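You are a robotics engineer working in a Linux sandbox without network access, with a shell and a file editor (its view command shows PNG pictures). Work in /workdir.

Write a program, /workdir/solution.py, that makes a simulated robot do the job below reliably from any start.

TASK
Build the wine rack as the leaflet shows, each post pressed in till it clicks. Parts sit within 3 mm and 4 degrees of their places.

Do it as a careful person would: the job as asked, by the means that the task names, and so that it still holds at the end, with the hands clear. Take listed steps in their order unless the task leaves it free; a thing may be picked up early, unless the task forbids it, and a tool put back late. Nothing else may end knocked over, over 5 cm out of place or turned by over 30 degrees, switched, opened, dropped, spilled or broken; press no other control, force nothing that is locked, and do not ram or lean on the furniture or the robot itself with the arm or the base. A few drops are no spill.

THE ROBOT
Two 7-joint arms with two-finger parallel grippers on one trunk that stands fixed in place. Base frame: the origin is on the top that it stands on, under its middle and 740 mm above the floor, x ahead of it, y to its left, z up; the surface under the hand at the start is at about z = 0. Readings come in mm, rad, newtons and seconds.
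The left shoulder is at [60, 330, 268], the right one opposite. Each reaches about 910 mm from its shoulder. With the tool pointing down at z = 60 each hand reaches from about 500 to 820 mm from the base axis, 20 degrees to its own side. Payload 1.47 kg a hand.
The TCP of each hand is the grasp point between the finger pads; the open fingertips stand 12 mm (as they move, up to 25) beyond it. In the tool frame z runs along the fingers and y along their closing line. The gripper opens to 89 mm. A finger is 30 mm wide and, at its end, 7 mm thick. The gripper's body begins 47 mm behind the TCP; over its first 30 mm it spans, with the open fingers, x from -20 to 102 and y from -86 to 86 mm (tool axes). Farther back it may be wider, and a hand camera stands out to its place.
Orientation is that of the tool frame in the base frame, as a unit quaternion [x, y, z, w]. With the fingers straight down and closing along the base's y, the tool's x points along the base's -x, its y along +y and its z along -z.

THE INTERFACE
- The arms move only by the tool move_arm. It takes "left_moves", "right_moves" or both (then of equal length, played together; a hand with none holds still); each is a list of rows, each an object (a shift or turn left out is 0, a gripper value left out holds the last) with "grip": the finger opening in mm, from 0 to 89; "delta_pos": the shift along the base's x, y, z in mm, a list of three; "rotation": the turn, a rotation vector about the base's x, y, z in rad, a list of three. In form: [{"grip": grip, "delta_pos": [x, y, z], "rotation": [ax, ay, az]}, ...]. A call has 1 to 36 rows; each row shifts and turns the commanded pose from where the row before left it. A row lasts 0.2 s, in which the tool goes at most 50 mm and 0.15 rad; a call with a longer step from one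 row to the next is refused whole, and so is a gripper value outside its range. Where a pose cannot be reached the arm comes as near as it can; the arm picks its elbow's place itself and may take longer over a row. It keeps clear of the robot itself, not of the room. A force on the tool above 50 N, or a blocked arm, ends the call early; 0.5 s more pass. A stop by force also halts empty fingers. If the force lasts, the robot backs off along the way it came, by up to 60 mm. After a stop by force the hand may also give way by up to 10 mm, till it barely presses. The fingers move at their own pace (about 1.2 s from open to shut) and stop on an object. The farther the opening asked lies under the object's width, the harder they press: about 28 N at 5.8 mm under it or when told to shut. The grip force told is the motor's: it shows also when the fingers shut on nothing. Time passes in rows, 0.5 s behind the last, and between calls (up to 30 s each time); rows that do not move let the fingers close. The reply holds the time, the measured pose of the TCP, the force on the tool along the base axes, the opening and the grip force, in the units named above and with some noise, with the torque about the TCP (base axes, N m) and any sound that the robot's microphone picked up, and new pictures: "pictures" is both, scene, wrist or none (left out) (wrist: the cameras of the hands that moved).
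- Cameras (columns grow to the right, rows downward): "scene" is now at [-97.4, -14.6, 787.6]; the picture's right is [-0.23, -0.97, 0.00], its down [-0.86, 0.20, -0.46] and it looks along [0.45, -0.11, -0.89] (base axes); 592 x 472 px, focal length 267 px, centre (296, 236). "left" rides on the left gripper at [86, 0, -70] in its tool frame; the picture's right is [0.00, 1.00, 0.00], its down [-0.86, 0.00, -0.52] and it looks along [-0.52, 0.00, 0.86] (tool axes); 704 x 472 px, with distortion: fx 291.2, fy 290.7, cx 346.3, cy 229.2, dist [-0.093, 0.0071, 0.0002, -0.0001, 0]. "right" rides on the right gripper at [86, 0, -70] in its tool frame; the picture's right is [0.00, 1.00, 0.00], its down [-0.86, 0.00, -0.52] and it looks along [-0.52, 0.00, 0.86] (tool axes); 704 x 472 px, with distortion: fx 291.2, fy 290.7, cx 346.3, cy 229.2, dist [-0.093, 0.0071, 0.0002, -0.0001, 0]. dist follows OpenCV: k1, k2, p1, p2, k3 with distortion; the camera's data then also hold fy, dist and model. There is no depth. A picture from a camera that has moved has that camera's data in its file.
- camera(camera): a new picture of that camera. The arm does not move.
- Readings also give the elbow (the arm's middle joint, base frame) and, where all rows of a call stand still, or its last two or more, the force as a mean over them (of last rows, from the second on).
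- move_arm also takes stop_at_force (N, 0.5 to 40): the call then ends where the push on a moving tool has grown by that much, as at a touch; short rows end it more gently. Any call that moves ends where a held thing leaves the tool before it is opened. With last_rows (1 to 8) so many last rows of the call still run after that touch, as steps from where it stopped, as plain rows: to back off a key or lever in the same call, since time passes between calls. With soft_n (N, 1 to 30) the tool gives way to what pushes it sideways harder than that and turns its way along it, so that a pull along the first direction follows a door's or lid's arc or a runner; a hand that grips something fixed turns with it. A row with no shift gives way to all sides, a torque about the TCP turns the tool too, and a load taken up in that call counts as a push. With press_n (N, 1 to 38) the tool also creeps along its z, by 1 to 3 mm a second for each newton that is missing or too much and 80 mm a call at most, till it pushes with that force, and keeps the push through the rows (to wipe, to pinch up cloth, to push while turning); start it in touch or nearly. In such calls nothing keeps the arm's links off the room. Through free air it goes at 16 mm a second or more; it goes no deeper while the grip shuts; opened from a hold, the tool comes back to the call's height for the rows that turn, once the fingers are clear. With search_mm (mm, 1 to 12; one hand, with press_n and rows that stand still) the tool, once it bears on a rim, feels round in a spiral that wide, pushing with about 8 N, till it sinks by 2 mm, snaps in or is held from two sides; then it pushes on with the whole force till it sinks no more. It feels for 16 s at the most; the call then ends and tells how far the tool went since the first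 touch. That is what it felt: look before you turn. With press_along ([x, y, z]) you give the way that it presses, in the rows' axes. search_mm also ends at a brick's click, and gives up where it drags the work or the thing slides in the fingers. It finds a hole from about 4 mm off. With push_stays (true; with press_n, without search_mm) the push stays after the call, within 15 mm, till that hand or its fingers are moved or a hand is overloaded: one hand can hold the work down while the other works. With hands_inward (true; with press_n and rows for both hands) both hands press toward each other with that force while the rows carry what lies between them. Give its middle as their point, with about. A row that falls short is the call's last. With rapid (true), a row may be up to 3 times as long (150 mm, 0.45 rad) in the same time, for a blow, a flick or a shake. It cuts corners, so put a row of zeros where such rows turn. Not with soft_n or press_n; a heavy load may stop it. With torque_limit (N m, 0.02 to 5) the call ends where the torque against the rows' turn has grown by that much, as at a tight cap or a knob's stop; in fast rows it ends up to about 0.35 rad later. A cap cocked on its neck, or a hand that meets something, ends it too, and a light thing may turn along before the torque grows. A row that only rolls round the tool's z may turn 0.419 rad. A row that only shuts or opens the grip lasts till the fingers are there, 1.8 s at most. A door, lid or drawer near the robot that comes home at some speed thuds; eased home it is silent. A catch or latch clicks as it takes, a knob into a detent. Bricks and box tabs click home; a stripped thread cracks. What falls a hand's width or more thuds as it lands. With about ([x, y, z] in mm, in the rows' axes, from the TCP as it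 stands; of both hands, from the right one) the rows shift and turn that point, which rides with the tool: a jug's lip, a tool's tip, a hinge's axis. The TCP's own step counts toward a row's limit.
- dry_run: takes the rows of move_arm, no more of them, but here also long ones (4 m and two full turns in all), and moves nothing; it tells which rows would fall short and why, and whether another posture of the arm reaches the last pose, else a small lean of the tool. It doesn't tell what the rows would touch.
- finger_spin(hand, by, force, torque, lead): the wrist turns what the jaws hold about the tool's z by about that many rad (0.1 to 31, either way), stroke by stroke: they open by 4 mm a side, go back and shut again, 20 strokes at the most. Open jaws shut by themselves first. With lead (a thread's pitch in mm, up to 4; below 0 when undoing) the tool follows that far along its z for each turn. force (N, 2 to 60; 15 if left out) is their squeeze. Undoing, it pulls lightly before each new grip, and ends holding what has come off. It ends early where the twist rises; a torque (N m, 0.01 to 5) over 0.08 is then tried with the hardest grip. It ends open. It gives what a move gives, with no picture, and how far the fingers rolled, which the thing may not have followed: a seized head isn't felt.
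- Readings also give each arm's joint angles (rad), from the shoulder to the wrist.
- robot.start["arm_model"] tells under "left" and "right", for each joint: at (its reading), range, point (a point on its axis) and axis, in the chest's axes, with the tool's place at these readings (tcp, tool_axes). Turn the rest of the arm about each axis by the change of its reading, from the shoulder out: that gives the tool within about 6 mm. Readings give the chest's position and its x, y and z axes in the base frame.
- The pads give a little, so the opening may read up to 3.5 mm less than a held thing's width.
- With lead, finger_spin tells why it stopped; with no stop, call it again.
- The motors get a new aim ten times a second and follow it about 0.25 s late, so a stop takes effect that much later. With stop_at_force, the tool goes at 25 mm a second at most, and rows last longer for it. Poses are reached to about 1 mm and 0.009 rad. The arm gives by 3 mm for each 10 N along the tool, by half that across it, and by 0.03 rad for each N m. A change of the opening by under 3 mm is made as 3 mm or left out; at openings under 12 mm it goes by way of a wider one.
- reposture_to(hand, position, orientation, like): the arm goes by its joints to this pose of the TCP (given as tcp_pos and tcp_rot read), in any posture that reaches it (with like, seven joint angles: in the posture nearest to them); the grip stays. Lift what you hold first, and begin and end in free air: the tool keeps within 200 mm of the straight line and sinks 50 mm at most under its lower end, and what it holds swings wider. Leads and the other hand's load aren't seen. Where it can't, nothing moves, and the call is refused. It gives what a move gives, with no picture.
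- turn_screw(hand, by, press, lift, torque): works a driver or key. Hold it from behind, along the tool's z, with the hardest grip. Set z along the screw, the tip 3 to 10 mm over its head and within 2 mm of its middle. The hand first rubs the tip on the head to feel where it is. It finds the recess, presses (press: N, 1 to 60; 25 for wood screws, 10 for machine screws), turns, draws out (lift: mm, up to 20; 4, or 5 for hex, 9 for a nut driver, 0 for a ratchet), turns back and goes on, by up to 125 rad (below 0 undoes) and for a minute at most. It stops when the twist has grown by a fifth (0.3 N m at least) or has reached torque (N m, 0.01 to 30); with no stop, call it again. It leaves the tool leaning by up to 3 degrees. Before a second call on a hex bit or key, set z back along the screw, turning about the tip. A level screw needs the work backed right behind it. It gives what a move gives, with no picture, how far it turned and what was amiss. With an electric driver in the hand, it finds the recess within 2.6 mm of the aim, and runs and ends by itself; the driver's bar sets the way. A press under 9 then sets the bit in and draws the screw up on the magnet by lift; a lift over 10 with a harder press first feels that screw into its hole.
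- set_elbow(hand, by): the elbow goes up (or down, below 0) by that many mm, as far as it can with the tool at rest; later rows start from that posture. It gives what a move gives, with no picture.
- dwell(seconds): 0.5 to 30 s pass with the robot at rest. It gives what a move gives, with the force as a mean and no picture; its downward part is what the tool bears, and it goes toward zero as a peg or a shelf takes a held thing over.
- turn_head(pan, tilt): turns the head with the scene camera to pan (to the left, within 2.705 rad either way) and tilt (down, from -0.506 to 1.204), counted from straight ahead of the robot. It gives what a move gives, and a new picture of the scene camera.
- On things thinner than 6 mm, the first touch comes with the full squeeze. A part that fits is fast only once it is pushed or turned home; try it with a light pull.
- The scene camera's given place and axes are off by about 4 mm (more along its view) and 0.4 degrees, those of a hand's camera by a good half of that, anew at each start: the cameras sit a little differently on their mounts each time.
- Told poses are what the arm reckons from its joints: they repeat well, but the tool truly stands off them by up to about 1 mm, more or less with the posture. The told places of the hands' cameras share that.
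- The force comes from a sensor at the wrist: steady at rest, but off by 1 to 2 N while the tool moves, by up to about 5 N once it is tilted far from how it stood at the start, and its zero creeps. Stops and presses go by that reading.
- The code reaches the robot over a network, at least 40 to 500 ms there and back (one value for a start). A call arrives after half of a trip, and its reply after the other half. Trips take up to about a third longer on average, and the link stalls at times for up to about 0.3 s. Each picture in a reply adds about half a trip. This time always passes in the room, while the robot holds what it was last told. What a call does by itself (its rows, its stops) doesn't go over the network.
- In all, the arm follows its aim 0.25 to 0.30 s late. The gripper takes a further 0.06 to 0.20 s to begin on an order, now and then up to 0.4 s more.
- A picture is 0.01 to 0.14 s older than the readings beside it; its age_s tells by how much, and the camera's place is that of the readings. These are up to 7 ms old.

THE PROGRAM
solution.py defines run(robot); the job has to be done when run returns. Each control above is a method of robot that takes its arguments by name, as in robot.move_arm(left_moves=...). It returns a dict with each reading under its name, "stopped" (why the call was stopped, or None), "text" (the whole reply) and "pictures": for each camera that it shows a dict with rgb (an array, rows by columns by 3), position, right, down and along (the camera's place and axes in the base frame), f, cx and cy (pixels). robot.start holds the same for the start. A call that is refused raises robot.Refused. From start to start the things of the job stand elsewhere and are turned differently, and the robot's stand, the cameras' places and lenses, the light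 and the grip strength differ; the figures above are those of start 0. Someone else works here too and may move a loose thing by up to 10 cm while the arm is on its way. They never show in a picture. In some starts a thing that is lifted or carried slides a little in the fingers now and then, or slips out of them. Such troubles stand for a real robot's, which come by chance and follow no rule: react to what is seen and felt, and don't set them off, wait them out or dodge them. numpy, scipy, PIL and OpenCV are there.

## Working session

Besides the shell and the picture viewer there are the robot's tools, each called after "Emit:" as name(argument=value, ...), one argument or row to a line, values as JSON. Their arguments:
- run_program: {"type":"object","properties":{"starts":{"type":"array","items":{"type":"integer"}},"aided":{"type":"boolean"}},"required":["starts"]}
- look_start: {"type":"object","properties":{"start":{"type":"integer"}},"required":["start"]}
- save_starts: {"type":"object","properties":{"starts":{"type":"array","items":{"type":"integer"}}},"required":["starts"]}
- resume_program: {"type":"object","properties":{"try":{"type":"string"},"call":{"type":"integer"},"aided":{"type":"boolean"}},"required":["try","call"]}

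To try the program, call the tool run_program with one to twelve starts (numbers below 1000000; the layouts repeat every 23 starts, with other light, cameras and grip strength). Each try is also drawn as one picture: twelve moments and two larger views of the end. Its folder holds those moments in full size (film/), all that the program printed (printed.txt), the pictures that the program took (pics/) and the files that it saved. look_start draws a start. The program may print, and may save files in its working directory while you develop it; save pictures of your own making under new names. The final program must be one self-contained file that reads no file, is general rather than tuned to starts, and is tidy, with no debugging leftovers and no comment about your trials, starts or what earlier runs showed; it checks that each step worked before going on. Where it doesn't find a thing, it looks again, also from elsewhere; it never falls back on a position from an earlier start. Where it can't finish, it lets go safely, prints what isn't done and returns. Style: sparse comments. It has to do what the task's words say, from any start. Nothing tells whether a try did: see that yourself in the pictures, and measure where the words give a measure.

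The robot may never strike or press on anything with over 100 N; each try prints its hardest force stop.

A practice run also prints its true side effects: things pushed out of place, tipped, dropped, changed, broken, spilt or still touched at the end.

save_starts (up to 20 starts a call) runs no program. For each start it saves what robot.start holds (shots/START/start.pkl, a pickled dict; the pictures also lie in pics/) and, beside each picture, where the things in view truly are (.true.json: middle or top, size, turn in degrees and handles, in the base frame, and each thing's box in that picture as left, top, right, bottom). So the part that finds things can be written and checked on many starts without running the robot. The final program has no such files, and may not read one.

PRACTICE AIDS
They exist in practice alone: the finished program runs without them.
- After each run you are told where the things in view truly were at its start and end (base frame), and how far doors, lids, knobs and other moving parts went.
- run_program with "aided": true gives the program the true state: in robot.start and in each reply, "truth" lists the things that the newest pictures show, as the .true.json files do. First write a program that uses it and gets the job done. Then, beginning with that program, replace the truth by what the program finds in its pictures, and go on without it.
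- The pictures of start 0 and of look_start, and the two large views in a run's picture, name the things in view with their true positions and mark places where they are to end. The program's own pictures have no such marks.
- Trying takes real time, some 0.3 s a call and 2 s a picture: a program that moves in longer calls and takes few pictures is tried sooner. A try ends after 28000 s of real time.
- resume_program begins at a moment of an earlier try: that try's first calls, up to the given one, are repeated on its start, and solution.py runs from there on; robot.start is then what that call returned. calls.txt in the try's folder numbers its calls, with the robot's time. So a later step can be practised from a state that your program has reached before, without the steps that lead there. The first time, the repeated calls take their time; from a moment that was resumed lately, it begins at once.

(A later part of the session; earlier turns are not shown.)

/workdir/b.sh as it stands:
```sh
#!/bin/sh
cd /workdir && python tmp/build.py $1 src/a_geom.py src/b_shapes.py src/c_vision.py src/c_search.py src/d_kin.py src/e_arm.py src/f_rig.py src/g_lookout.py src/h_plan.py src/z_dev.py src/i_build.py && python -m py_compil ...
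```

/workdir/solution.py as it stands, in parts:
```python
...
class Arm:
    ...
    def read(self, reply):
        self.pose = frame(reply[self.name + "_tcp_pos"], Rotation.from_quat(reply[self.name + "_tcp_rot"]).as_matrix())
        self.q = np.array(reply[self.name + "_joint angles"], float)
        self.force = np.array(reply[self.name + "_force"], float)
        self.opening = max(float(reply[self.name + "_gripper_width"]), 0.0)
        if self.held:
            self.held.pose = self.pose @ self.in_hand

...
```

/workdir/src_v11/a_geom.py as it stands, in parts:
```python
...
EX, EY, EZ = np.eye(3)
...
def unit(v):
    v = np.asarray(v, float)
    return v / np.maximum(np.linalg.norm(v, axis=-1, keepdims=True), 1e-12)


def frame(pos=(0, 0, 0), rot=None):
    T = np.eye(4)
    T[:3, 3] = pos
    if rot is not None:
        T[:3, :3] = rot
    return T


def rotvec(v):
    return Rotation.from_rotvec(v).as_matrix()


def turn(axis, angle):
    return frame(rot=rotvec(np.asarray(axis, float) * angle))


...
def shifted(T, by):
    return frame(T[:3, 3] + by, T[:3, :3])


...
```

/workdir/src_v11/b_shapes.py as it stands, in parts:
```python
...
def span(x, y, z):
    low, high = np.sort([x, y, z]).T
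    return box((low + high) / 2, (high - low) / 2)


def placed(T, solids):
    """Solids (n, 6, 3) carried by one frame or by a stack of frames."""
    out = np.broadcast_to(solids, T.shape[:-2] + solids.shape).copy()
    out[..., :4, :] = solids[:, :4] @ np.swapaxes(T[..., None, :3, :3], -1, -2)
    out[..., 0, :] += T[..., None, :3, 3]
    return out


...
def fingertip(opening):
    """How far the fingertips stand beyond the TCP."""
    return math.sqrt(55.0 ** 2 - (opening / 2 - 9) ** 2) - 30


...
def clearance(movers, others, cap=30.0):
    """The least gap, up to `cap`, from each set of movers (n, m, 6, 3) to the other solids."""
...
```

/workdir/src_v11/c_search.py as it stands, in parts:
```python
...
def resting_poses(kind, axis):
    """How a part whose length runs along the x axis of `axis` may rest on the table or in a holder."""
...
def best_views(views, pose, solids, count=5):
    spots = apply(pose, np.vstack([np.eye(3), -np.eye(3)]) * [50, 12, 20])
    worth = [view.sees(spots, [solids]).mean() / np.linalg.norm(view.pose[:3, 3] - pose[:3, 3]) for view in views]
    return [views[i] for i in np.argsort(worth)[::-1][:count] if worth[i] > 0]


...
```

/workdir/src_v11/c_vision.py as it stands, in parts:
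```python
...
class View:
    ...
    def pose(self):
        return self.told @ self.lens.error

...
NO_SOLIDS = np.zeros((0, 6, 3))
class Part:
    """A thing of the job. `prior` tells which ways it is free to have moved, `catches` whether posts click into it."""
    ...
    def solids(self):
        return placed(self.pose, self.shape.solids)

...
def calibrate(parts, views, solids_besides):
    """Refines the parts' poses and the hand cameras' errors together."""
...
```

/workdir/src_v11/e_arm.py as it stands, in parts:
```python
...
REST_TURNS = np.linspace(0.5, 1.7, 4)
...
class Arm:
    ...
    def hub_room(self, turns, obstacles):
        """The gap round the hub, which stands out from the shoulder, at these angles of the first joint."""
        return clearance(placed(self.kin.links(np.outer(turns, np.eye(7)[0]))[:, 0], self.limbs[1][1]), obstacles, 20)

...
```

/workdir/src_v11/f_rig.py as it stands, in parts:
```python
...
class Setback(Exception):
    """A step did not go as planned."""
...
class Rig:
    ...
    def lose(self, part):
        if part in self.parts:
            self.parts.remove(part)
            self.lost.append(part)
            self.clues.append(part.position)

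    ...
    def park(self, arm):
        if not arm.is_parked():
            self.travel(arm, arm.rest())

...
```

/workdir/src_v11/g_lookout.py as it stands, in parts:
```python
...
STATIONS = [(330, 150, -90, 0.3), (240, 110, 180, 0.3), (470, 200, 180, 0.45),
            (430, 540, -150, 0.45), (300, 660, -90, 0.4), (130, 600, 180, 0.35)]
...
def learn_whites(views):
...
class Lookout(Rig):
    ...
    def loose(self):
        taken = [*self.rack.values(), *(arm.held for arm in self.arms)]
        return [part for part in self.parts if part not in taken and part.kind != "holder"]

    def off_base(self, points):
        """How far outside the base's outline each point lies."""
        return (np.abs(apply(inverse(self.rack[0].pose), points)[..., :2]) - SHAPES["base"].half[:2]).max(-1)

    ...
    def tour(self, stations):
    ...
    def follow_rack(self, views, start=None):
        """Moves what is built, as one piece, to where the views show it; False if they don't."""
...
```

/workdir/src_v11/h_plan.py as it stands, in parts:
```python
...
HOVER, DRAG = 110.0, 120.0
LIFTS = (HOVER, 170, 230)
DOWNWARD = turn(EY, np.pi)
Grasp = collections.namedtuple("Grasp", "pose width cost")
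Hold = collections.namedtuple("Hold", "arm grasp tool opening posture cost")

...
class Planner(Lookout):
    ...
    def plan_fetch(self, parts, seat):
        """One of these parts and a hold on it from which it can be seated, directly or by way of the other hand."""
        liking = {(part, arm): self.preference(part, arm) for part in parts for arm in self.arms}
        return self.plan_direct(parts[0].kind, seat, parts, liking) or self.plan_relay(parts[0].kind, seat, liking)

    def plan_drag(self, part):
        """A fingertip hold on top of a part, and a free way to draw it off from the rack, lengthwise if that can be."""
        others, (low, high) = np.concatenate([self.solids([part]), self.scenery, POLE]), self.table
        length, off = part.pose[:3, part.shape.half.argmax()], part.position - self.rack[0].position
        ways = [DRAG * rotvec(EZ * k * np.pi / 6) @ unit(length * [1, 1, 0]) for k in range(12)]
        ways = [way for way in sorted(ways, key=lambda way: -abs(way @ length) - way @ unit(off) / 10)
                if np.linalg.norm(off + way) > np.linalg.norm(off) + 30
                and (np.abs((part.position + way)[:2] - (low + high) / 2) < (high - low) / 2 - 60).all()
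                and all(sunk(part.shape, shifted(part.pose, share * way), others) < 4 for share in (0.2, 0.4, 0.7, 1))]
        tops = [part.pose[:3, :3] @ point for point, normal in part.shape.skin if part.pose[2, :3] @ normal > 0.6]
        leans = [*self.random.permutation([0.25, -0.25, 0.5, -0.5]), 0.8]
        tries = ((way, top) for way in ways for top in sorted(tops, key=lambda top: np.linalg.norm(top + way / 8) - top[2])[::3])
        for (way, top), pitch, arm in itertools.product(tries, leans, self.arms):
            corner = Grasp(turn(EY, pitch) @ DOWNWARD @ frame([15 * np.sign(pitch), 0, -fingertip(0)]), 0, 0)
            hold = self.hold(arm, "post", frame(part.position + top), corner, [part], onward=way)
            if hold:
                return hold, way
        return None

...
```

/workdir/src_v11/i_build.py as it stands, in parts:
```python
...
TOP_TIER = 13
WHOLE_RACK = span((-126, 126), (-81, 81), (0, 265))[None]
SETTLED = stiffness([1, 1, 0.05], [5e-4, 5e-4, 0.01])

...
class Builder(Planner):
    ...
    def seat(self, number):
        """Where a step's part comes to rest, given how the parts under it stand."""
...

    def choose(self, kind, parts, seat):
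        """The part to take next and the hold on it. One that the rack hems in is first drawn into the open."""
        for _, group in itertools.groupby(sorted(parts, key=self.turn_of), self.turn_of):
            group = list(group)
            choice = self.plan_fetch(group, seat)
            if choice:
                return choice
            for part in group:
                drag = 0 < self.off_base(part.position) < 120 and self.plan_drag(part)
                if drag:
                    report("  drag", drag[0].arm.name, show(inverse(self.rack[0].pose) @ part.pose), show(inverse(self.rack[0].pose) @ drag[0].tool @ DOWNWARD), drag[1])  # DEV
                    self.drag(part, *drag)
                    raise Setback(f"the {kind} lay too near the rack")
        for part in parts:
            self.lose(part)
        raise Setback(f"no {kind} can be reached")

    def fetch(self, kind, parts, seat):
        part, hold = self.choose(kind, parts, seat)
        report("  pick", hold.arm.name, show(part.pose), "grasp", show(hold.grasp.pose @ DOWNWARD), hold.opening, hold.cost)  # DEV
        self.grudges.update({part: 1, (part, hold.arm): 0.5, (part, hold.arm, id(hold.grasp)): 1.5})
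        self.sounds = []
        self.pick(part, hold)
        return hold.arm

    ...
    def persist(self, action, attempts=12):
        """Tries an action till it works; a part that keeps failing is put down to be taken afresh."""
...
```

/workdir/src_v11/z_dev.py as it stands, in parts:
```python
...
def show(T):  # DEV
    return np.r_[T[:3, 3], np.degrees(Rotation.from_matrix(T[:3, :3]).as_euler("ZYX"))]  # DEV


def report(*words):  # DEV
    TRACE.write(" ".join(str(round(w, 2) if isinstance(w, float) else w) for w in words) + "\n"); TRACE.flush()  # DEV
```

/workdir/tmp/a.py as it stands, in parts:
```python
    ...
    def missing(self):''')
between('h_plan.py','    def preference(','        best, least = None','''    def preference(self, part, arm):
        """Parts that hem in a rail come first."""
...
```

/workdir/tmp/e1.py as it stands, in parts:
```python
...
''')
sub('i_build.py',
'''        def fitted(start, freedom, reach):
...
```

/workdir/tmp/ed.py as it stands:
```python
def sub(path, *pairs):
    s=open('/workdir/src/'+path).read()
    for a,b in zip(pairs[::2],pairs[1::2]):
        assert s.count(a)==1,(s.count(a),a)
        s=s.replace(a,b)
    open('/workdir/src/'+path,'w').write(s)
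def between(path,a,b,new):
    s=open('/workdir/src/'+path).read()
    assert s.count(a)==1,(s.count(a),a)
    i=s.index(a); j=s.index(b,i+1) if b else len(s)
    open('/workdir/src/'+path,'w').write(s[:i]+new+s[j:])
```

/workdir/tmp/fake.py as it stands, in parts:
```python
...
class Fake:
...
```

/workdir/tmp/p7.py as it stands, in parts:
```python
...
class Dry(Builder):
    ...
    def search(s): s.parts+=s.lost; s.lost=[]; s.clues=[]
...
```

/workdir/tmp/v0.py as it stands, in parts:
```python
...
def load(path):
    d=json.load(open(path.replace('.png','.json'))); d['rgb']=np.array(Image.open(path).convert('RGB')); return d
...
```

```bash
cd /workdir/tmp; export OMP_NUM_THREADS=1 OPENBLAS_NUM_THREADS=1; python - <<'EOF'
from ed import *
sub('h_plan.py',
'''a free way to draw it off from the rack, lengthwise if that can be."""''','''a free way to draw it off from what hems it in, lengthwise if that can be."""''',
'''        length, off = part.pose[:3, part.shape.half.argmax()], part.position - self.rack[0].position
''','''        tall = np.concatenate([placed(self.rack[0].pose, WHOLE_RACK), self.scenery, *(arm.column for arm in self.arms)])
        nearest = tall[clearance(tall[:, None], part.solids, 900).argmin()]
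        length, off = part.pose[:3, part.shape.half.argmax()], (part.position - nearest[0]) * [1, 1, 0]
''',
'''DOWNWARD = turn(EY, np.pi)
''','''DOWNWARD = turn(EY, np.pi)
WHOLE_RACK = span((-126, 126), (-81, 81), (0, 265))[None]
''')
sub('i_build.py','''WHOLE_RACK = span((-126, 126), (-81, 81), (0, 265))[None]
''','')
between('i_build.py','    def choose(self','    def fetch(self','''    def draw_out(self, parts):
        for part in parts:
            drag = self.off_base(part.position) > 0 and self.plan_drag(part)
            if drag:
                report("  drag", drag[0].arm.name, show(part.pose), show(drag[0].tool @ DOWNWARD), drag[1])  # DEV
                self.drag(part, *drag)
                raise Setback(f"the {part.kind} was hemmed in")

    def choose(self, kind, parts, seat):
        """The part to take next and the hold on it. One that is hemmed in is first drawn into the open."""
        for _, group in itertools.groupby(sorted(parts, key=self.turn_of), self.turn_of):
            group = list(group)
            choice = self.plan_fetch(group, seat)
            if choice:
                return choice
            self.draw_out(part for part in group if self.off_base(part.position) < 120)
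        pegged = [part for part in parts if clearance(part.solids[None], self.solids([part]))[0] < -8]
        self.draw_out(part for part in parts if part not in pegged)
        for part in parts:
            self.lose(part)
        raise Setback(f"no {kind} can be reached")

''')
EOF
cat > p9.py <<'EOF'
from p7 import *
parts,table,scenery,T0=pickle.load(open('w275.pkl','rb'))
def scene(seed,kind):
    rng=np.random.default_rng(seed); B=Dry(Fake(275)); B.noise=rng; B.log=[]
    B.parts=[Part(k,p) for k,p in parts]; B.table,B.scenery=table,scenery; B.rack={0:p for p in B.parts if p.kind=='base'}
    for p in B.parts: p.first_seen=p.position
    for a in B.arms: a.rest_turn = REST_TURNS[a.hub_room(REST_TURNS, placed(B.rack[0].pose, WHOLE_RACK)).argmax()]; B.park(a)
    last={'top bar':16,'post':12,'neck rail':13,'bottle rail':14}[kind]
    if B.steps[last][0]!=kind: last=27-last
    for n in range(1,last):
        p=next(p for p in B.loose() if p.kind==B.steps[n][0]); p.pose=B.seat(n); B.rack[n]=p
    p=next(p for p in B.loose() if p.kind==kind); T=T0
    while seed:
        T=resting_poses(kind,frame([rng.uniform(480,560),rng.uniform(-400,20),0])@turn(EZ,np.pi/2+rng.normal()*.25)); T=T[rng.integers(len(T))]
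        S=placed(T,p.shape.solids)[None]
        if -3<clearance(S,scenery)[0]<10 and clearance(S,B.solids([p]))[0]>0: break
    p.pose=T; t=time.time(); i_build.print=lambda w:B.log.append('['+w[9:-1]+']')
    try: tr=B.persist(B.advance,attempts=4)
    except AssertionError: tr='assert'
    print(seed,kind,'FAIL' if tr else 'ok',show(T).round(),'cpu %.0f'%(time.time()-t),' '.join(B.log),flush=True)
for seed in eval(sys.argv[2]): scene(seed,sys.argv[1])
EOF
(timeout 500 python p9.py "top bar" "range(0,14)" > p7a.txt 2>&1; timeout 200 python p7.py "top bar" "[24,130]" >> p7a.txt 2>&1) & timeout 200 python p9.py "post" "range(1,9)" > p7b.txt 2>&1; timeout 200 python p9.py "neck rail" "range(1,9)" >> p7b.txt 2>&1; timeout 150 python p7.py post "[7]" >> p7b.txt; wait; cat p7a.txt p7b.txt | cut -c1-260
```

```text
0 top bar ok [ 535. -325.   14.   90.   -0.  178.] cpu 13 drag [the top bar was hemmed in] gripR[-25  0 180] gripL[25 0 0]
1 top bar ok [ 531. -172.   11.   84.    0.   90.] cpu 12 drag [the top bar was hemmed in] gripR[25 0 90] gripL[-25  0  0]
2 top bar ok [ 518. -320.   11.  102.    0.  -90.] cpu 6 gripR[-25  0 -90] gripL[25 0 0]
3 top bar ok [ 521. -219.   16.   80.    0.  180.] cpu 7 gripR[ 45  0 180] gripL[0 0 0]
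4 top bar ok [ 529. -242.   16.   81.    0.    0.] cpu 1 gripR[25 0 0]
5 top bar ok [ 505. -215.   11.  113.    0.  -90.] cpu 6 gripR[-25  0 -90] gripL[25 0 0]
6 top bar ok [ 513. -112.   11.  111.   -0.  -90.] cpu 6 gripR[ 25  0 -90] gripL[-25  0  0]
7 top bar ok [ 514. -165.   11.   71.    0.   90.] cpu 6 gripR[25 0 90] gripL[-25  0  0]
8 top bar ok [ 535. -128.   11.   95.    0.  -90.] cpu 6 gripR[-45  0 -90] gripL[0 0 0]
9 top bar ok [530. -16.  11.  96.   0.  90.] cpu 6 gripR[-45  0 90] gripL[0 0 0]
10 top bar ok [ 513. -280.   11.  105.    0.  -90.] cpu 6 gripR[ 25  0 -90] gripL[-25  0  0]
11 top bar ok [ 508. -265.   11.   67.    0.   90.] cpu 6 gripR[25 0 90] gripL[-25  0  0]
12 top bar ok [ 520. -208.   11.  103.    0.  -90.] cpu 6 gripR[-25  0 -90] gripL[25 0 0]
13 top bar ok [504. -68.  11.  63.   0.  90.] cpu 6 gripR[25 0 90] gripL[-25  0  0]
24 top bar ok [182. 341.] rack [234.  81.] cpu 13 drag [the top bar was hemmed in] gripL[-25  0 180] gripR[25 0 0]
130 top bar ok [337. 359.] rack [347. 174.] cpu 15 drag [the top bar was hemmed in] gripL[ 25 30 180] gripR[-25  0  0]
/workdir/src/i_build.py:310: UserWarning: Gimbal lock detected. Setting third angle to zero since it is not possible to uniquely determine all angles.
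  self.draw_out(part for part in parts if part not in pegged)
/workdir/src/i_build.py:326: UserWarning: Gimbal lock detected. Setting third angle to zero since it is not possible to uniquely determine all angles.
  arm = self.busy_arm() or self.fetch(kind, parts, self.seat(number))
/workdir/src/i_build.py:75: UserWarning: Gimbal lock detected. Setting third angle to zero since it is not possible to uniquely determine all angles.
  self.close_on(arm, part, hold, tool)
/workdir/tmp/p9.py:21: UserWarning: Gimbal lock detected. Setting third angle to zero since it is not possible to uniquely determine all angles.
  for seed in eval(sys.argv[2]): scene(seed,sys.argv[1])
1 post ok [ 538. -173.   11.   84.   90.    0.] cpu 16 drag [the post was hemmed in] gripL[-19 -90  0]
2 post ok [534. -43.  11.  93.  90.   0.] cpu 16 drag [the post was hemmed in] gripL[-19 -90  0]
3 post ok [539.   2.  11.  97. -90.   0.] cpu 16 drag [the post was hemmed in] gripL[19 90 0]
4 post ok [ 536. -179.   11.  105.   90.    0.] cpu 16 drag [the post was hemmed in] gripL[-19 -90  0]
5 post ok [544. -61.  11.  86.  90.   0.] cpu 16 drag [the post was hemmed in] gripL[-19 -90  0]
6 post FAIL [ 548. -218.   11.   90.  -90.    0.] cpu 34 drag [the post was hemmed in] [no post can be reached] [no post can be reached] [no post can be reached]
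7 post ok [530.  15.  11.  64.  90.   0.] cpu 10 gripL[-19 -90  0] gripR[ 10 -30  0]
8 post FAIL [ 545. -222.   11.   89.  -90.    0.] cpu 35 drag [the post was hemmed in] [no post can be reached] [no post can be reached] [no post can be reached]
1 neck rail ok [521.  -1.  11.  95.   0.  90.] cpu 5 gripR[-55  0 90] gripL[0 0 0]
2 neck rail ok [528. -94.  18.  85.   0.   0.] cpu 2 gripR[25 15 0]
3 neck rail ok [ 536. -277.   11.   90.    0.  -90.] cpu 10 drag [the neck rail was hemmed in] gripR[ 55  0 -90] gripL[0 0 0]
4 neck rail ok [523. -55.  11.  85.   0.  90.] cpu 5 gripR[25 0 90] gripL[-25  0  0]
5 neck rail ok [506. -61.  18.  71.   0.   0.] cpu 0 gripL[0 0 0]
6 neck rail ok [513. -27.  18. 103.   0. 180.] cpu 5 gripR[-25  0 180] gripL[25 0 0]
7 neck rail ok [530. -23.  11.  86.   0.  90.] cpu 5 gripR[-90  0 90] gripL[0 0 0]
8 neck rail ok [ 528. -123.   11.   94.    0.  -90.] cpu 6 gripR[-90  0 -90] gripL[0 0 0]
7 post ok [ 154. -397.] rack [206. -84.] cpu 19 drag [the post was hemmed in] gripR[-19 -90  0]/workdir/src/i_build.py:310: UserWarning: Gimbal lock detected. Setting third angle to zero since it is not possible to uniquely determine all angles.
  self.draw_out(part for part in parts if part not in pegged)
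/workdir/src/i_build.py:326: UserWarning: Gimbal lock detected. Setting third angle to zero since it is not possible to uniquely determine all angles.
  arm = self.busy_arm() or self.fetch(kind, parts, self.seat(number))
/workdir/src/i_build.py:75: UserWarning: Gimbal lock detected. Setting third angle to zero since it is not possible to uniquely determine all angles.
  self.close_on(arm, part, hold, tool)
```

```bash
cd /workdir/tmp; export OMP_NUM_THREADS=1 OPENBLAS_NUM_THREADS=1; python - <<'EOF'
from ed import *
sub('h_plan.py',
'''        ways = [DRAG * rotvec(EZ * k * np.pi / 6) @ unit(length * [1, 1, 0]) for k in range(12)]
        ways = [way for way in sorted(ways, key=lambda way: -abs(way @ length) - way @ unit(off) / 10)
                if np.linalg.norm(off + way) > np.linalg.norm(off) + 30
''','''        ways = np.array(sorted((DRAG * rotvec(EZ * k * np.pi / 6) @ unit(length * [1, 1, 0]) for k in range(12)),
                               key=lambda way: -abs(way @ length) - way @ unit(off) / 10))
        ways = [way for way in (*ways, *ways / 2) if np.linalg.norm(off + way) > np.linalg.norm(off) + 30
''')
EOF
python -W ignore p9.py post "[6,8]" | cut -c1-250; sed -n 1,56p ../src/g_lookout.py | grep -n "def \|STATIONS" ; grep -n "def survey" -A16 ../src/g_lookout.py; sed -n '/def plan_drag/,/return None/p' ../src/h_plan.py
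```

```text
6 post FAIL [ 548. -218.   11.   90.  -90.    0.] cpu 36 drag [the post was hemmed in] drag [the post was hemmed in] [no post can be reached] [no post can be reached]
8 post FAIL [ 545. -222.   11.   89.  -90.    0.] cpu 42 drag [the post was hemmed in] drag [the post was hemmed in] drag [the post was hemmed in] drag [the post was hemmed in]
7:STATIONS = [(330, 150, -90, 0.3), (240, 110, 180, 0.3), (470, 200, 180, 0.45),
9:MORE_STATIONS = [(420, 60, 0, 0.3), (400, 340, 90, 0.3), (250, 560, 0, 0.3), (0, 620, -90, 0.3), (130, 130, -135, 0.2)]
16:def camera_at(eye, yaw, lean):
21:def learn_whites(views):
30:def stocked_holder(pose, views):
37:def guesses(kind, cloud, random):
49:    def __init__(self, robot):
53:    def loose(self):
98:    def survey(self):
99-        for arm in self.arms:
100-            self.move(arm, tool_down([min(arm.pose[0, 3], 400), arm.pose[1, 3], 330], 0))
101-        self.take_stock(self.tour(STATIONS))
102-        self.search()
103-
104-    def take_stock(self, views):
105-        learn_whites(views)
106-        ground = Cloud(views, [-150, -950, 0], [950, 950, 0])
107-        self.table = find_table(ground)
108-        leaflet = find_leaflet(ground, self.table, self.random)
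109-        cloud = Cloud(views, [*self.table[0], 10], [*self.table[1], 25], leaflet_solids(leaflet), self.table)
110-        self.parts, axes = [], {}
111-        for kind in self.missing()[:-STOCK["post"]]:
112-            axis = locate(kind, cloud, self.random)
113-            if axis is None:
114-                continue
    def plan_drag(self, part):
        """A fingertip hold on top of a part, and a free way to draw it off from what hems it in, lengthwise if that can be."""
        others, (low, high) = np.concatenate([self.solids([part]), self.scenery, POLE]), self.table
        tall = np.concatenate([placed(self.rack[0].pose, WHOLE_RACK), self.scenery, *(arm.column for arm in self.arms)])
        nearest = tall[clearance(tall[:, None], part.solids, 900).argmin()]
        length, off = part.pose[:3, part.shape.half.argmax()], (part.position - nearest[0]) * [1, 1, 0]
        ways = np.array(sorted((DRAG * rotvec(EZ * k * np.pi / 6) @ unit(length * [1, 1, 0]) for k in range(12)),
                               key=lambda way: -abs(way @ length) - way @ unit(off) / 10))
        ways = [way for way in (*ways, *ways / 2) if np.linalg.norm(off + way) > np.linalg.norm(off) + 30
                and (np.abs((part.position + way)[:2] - (low + high) / 2) < (high - low) / 2 - 60).all()
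                and all(sunk(part.shape, shifted(part.pose, share * way), others) < 4 for share in (0.2, 0.4, 0.7, 1))]
        tops = [part.pose[:3, :3] @ point for point, normal in part.shape.skin if part.pose[2, :3] @ normal > 0.6]
        leans = [*self.random.permutation([0.25, -0.25, 0.5, -0.5]), 0.8]
        tries = ((way, top) for way in ways for top in sorted(tops, key=lambda top: np.linalg.norm(top + way / 8) - top[2])[::3])
        for (way, top), pitch, arm in itertools.product(tries, leans, self.arms):
            corner = Grasp(turn(EY, pitch) @ DOWNWARD @ frame([15 * np.sign(pitch), 0, -fingertip(0)]), 0, 0)
            hold = self.hold(arm, "post", frame(part.position + top), corner, [part], onward=way)
            if hold:
                return hold, way
        return None
```

```bash
cd /workdir/tmp; export OMP_NUM_THREADS=1 OPENBLAS_NUM_THREADS=1; python - <<'EOF'
from ed import *
sub('h_plan.py',
'''    def plan_drag(self, part):
''','''    def frees(self, part, way, seat):
        """Whether a part could be fetched once it has been drawn this way."""
        start, part.pose = part.pose, shifted(part.pose, way)
        choice = self.plan_fetch([part], seat)
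        part.pose = start
        return bool(choice)

    def plan_drag(self, part, seat):
''',
'''        tries = ((way, top) for way in ways for top in sorted(tops, key=lambda top: np.linalg.norm(top + way / 8) - top[2])[::3])
        for (way, top), pitch, arm in itertools.product(tries, leans, self.arms):
            corner = Grasp(turn(EY, pitch) @ DOWNWARD @ frame([15 * np.sign(pitch), 0, -fingertip(0)]), 0, 0)
            hold = self.hold(arm, "post", frame(part.position + top), corner, [part], onward=way)
            if hold:
                return hold, way
''','''        for way in itertools.chain((way for way in ways if self.frees(part, way, seat)), ways):
            spots = sorted(tops, key=lambda top: np.linalg.norm(top + way / 8) - top[2])[::3]
            for top, pitch, arm in itertools.product(spots, leans, self.arms):
                corner = Grasp(turn(EY, pitch) @ DOWNWARD @ frame([15 * np.sign(pitch), 0, -fingertip(0)]), 0, 0)
                hold = self.hold(arm, "post", frame(part.position + top), corner, [part], onward=way)
                if hold:
                    return hold, way
''')
sub('i_build.py','def draw_out(self, parts):','def draw_out(self, parts, seat):','self.plan_drag(part)','self.plan_drag(part, seat)',
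'self.draw_out(part for part in group if self.off_base(part.position) < 120)','self.draw_out([part for part in group if self.off_base(part.position) < 120], seat)',
'self.draw_out(part for part in parts if part not in pegged)','self.draw_out([part for part in parts if part not in pegged], seat)')
EOF
(python -W ignore p9.py post "[6,8,1,2]" > p7a.txt 2>&1 &  python -W ignore p9.py "top bar" "[0,1]" > p7b.txt 2>&1;  python -W ignore p7.py "top bar" "[24,130]" >> p7b.txt 2>&1; wait); cat p7a.txt p7b.txt | cut -c1-250
python - <<'EOF'
import pickle,numpy as np
parts,table,scenery,T0=pickle.load(open('w275.pkl','rb'))
open('x_275.py','w').write('''
def _survey(s):
    s.parts = [Part(k, np.array(p)) for k, p in %r]
    s.table, s.scenery = np.array(%r), np.array(%r)
    s.rack = {0: p for p in s.parts if p.kind == "base"}
    for n in range(1, 16):
        p = next(p for p in s.loose() if p.kind == s.steps[n][0]); p.pose = s.seat(n); s.rack[n] = p
    bar = next(p for p in s.loose() if p.kind == "top bar"); bar.pose = np.array(%r)
    for a in s.arms:
        a.rest_turn = REST_TURNS[a.hub_room(REST_TURNS, placed(s.rack[0].pose, WHOLE_RACK)).argmax()]
    views = s.tour(STATIONS); learn_whites(views)
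    for k in range(2):
        s.follow_rack(best_views(views, s.rack[0].pose, NO_SOLIDS)); calibrate([p for p in s.parts if p.kind in ("base", "holder")], views, s.screens)
    s.lose(bar); s.search()


Builder.survey = _survey
'''%([(k,p.tolist()) for k,p in parts],table.tolist(),scenery.tolist(),T0.tolist()))
EOF
cd ..; ./x.sh tmp/x_275.py
```

```text
6 post ok [ 548. -218.   11.   90.  -90.    0.] cpu 35 drag [the post was hemmed in] gripL[19 90 0]
8 post ok [ 545. -222.   11.   89.  -90.    0.] cpu 33 drag [the post was hemmed in] gripL[19 90 0]
1 post ok [ 538. -173.   11.   84.   90.    0.] cpu 24 drag [the post was hemmed in] gripL[-19 -90  0]
2 post ok [534. -43.  11.  93.  90.   0.] cpu 23 drag [the post was hemmed in] gripL[-19 -90  0]
0 top bar ok [ 535. -325.   14.   90.   -0.  178.] cpu 20 drag [the top bar was hemmed in] gripR[-25  0 180] gripL[25 0 0]
1 top bar ok [ 531. -172.   11.   84.    0.   90.] cpu 19 drag [the top bar was hemmed in] gripR[25 0 90] gripL[-25  0  0]
24 top bar ok [182. 341.] rack [234.  81.] cpu 20 drag [the top bar was hemmed in] gripL[-25  0 180] gripR[25 0 0]
130 top bar ok [337. 359.] rack [347. 174.] cpu 22 drag [the top bar was hemmed in] gripL[ 25 30 180] gripR[-25  0  0]
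```

Emit:
resume_program(
  try="046_start275",
  call=536,
)

```text
start 275: the program ran to its end; ended at 1287 s after 113 calls; force stops 0; side effects: none; picture: runs/047_start275/film.png
truly, at the start (base frame, mm): wine rack base middle [246.0, 50.0, 18.0], turned -139.0 degrees; neck rail middle [178.0, 351.0, 18.0], turned -94.0 degrees; bottle rail middle [444.0, 52.0, 18.0], turned 86.0 degrees; neck rail middle [467.0, 256.0, 18.0], turned 0.0 degrees; bottle rail middle [351.0, -150.0, 18.0], turned -1.0 degrees; neck rail middle [560.0, 491.0, 18.0], turned -113.0 degrees; bottle rail middle [317.0, -214.0, 18.0], turned -1.0 degrees; top bar middle [227.0, 633.0, 16.0], turned 112.0 degrees; top bar middle [493.0, -319.0, 16.0], turned -9.0 degrees; rack post middle [245.0, 485.0, 51.0], turned -90.0 degrees; rack post middle [310.0, 485.0, 51.0], turned -90.0 degrees; rack post middle [245.0, -265.0, 51.0], turned -90.0 degrees; rack post middle [310.0, -265.0, 51.0], turned -90.0 degrees; rack post middle [375.0, 485.0, 51.0], turned -90.0 degrees; rack post middle [440.0, 485.0, 51.0], turned -90.0 degrees; rack post middle [375.0, -265.0, 51.0], turned -90.0 degrees
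truly, at the end (base frame, mm): wine rack base middle [247.0, 50.0, 18.0], turned -139.0 degrees; neck rail middle [289.0, 1.0, 142.0], turned -139.0 degrees; bottle rail middle [203.0, 99.0, 40.0], turned 41.0 degrees; neck rail middle [290.0, 1.0, 40.0], turned 41.0 degrees; bottle rail middle [204.0, 99.0, 142.0], turned 41.0 degrees; neck rail middle [290.0, 1.0, 244.0], turned -138.0 degrees; bottle rail middle [204.0, 99.0, 244.0], turned 41.0 degrees; top bar middle [165.0, -22.0, 264.0], turned 41.0 degrees; top bar middle [329.0, 123.0, 264.0], turned 41.0 degrees; rack post middle [207.0, -72.0, 193.0], turned 171.0 degrees; rack post middle [372.0, 74.0, 91.0], turned -53.0 degrees; rack post middle [121.0, 26.0, 91.0], turned -103.0 degrees; rack post middle [121.0, 26.0, 193.0], turned 166.0 degrees; rack post middle [372.0, 73.0, 193.0], turned -159.0 degrees; rack post middle [207.0, -72.0, 91.0], turned -62.0 degrees; rack post middle [286.0, 172.0, 193.0], turned 0.0 degrees
Setback: the top bar was hemmed in.
The wine rack is built.
```

```bash
cd /workdir && ./b.sh -final && grep -c "DEV\|report(" solution.py; wc solution.py; rm -rf src_v12; cp -r src src_v12; python -c "import ast;ast.parse(open('solution.py').read())"; diff tmp/solution_final_045.py solution.py
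```

```text
2227 solution.py
0
  2227  13124 110018 solution.py
1585a1586
> WHOLE_RACK = span((-126, 126), (-81, 81), (0, 265))[None]
1697,1698c1698,1706
<     def plan_drag(self, part):
<         """A fingertip hold on top of a part, and a free way to draw it off from the rack, lengthwise if that can be."""
---
>     def frees(self, part, way, seat):
>         """Whether a part could be fetched once it has been drawn this way."""
>         start, part.pose = part.pose, shifted(part.pose, way)
>         choice = self.plan_fetch([part], seat)
>         part.pose = start
>         return bool(choice)
> 
>     def plan_drag(self, part, seat):
>         """A fingertip hold on top of a part, and a free way to draw it off from what hems it in, lengthwise if that can be."""
1700,1703c1708,1713
<         length, off = part.pose[:3, part.shape.half.argmax()], part.position - self.rack[0].position
<         ways = [DRAG * rotvec(EZ * k * np.pi / 6) @ unit(length * [1, 1, 0]) for k in range(12)]
<         ways = [way for way in sorted(ways, key=lambda way: -abs(way @ length) - way @ unit(off) / 10)
<                 if np.linalg.norm(off + way) > np.linalg.norm(off) + 30
---
>         tall = np.concatenate([placed(self.rack[0].pose, WHOLE_RACK), self.scenery, *(arm.column for arm in self.arms)])
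>         nearest = tall[clearance(tall[:, None], part.solids, 900).argmin()]
>         length, off = part.pose[:3, part.shape.half.argmax()], (part.position - nearest[0]) * [1, 1, 0]
>         ways = np.array(sorted((DRAG * rotvec(EZ * k * np.pi / 6) @ unit(length * [1, 1, 0]) for k in range(12)),
>                                key=lambda way: -abs(way @ length) - way @ unit(off) / 10))
>         ways = [way for way in (*ways, *ways / 2) if np.linalg.norm(off + way) > np.linalg.norm(off) + 30
1708,1713c1718,1724
<         tries = ((way, top) for way in ways for top in sorted(tops, key=lambda top: np.linalg.norm(top + way / 8) - top[2])[::3])
<         for (way, top), pitch, arm in itertools.product(tries, leans, self.arms):
<             corner = Grasp(turn(EY, pitch) @ DOWNWARD @ frame([15 * np.sign(pitch), 0, -fingertip(0)]), 0, 0)
<             hold = self.hold(arm, "post", frame(part.position + top), corner, [part], onward=way)
<             if hold:
<                 return hold, way
---
>         for way in itertools.chain((way for way in ways if self.frees(part, way, seat)), ways):
>             spots = sorted(tops, key=lambda top: np.linalg.norm(top + way / 8) - top[2])[::3]
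>             for top, pitch, arm in itertools.product(spots, leans, self.arms):
>                 corner = Grasp(turn(EY, pitch) @ DOWNWARD @ frame([15 * np.sign(pitch), 0, -fingertip(0)]), 0, 0)
>                 hold = self.hold(arm, "post", frame(part.position + top), corner, [part], onward=way)
>                 if hold:
>                     return hold, way
1798d1808
< WHOLE_RACK = span((-126, 126), (-81, 81), (0, 265))[None]
2069a2080,2086
>     def draw_out(self, parts, seat):
>         for part in parts:
>             drag = self.off_base(part.position) > 0 and self.plan_drag(part, seat)
>             if drag:
>                 self.drag(part, *drag)
>                 raise Setback(f"the {part.kind} was hemmed in")
> 
2071c2088
<         """The part to take next and the hold on it. One that the rack hems in is first drawn into the open."""
---
>         """The part to take next and the hold on it. One that is hemmed in is first drawn into the open."""
2077,2081c2094,2096
<             for part in group:
<                 drag = 0 < self.off_base(part.position) < 120 and self.plan_drag(part)
<                 if drag:
<                     self.drag(part, *drag)
<                     raise Setback(f"the {kind} lay too near the rack")
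---
>             self.draw_out([part for part in group if self.off_base(part.position) < 120], seat)
>         pegged = [part for part in parts if clearance(part.solids[None], self.solids([part]))[0] < -8]
>         self.draw_out([part for part in parts if part not in pegged], seat)
```

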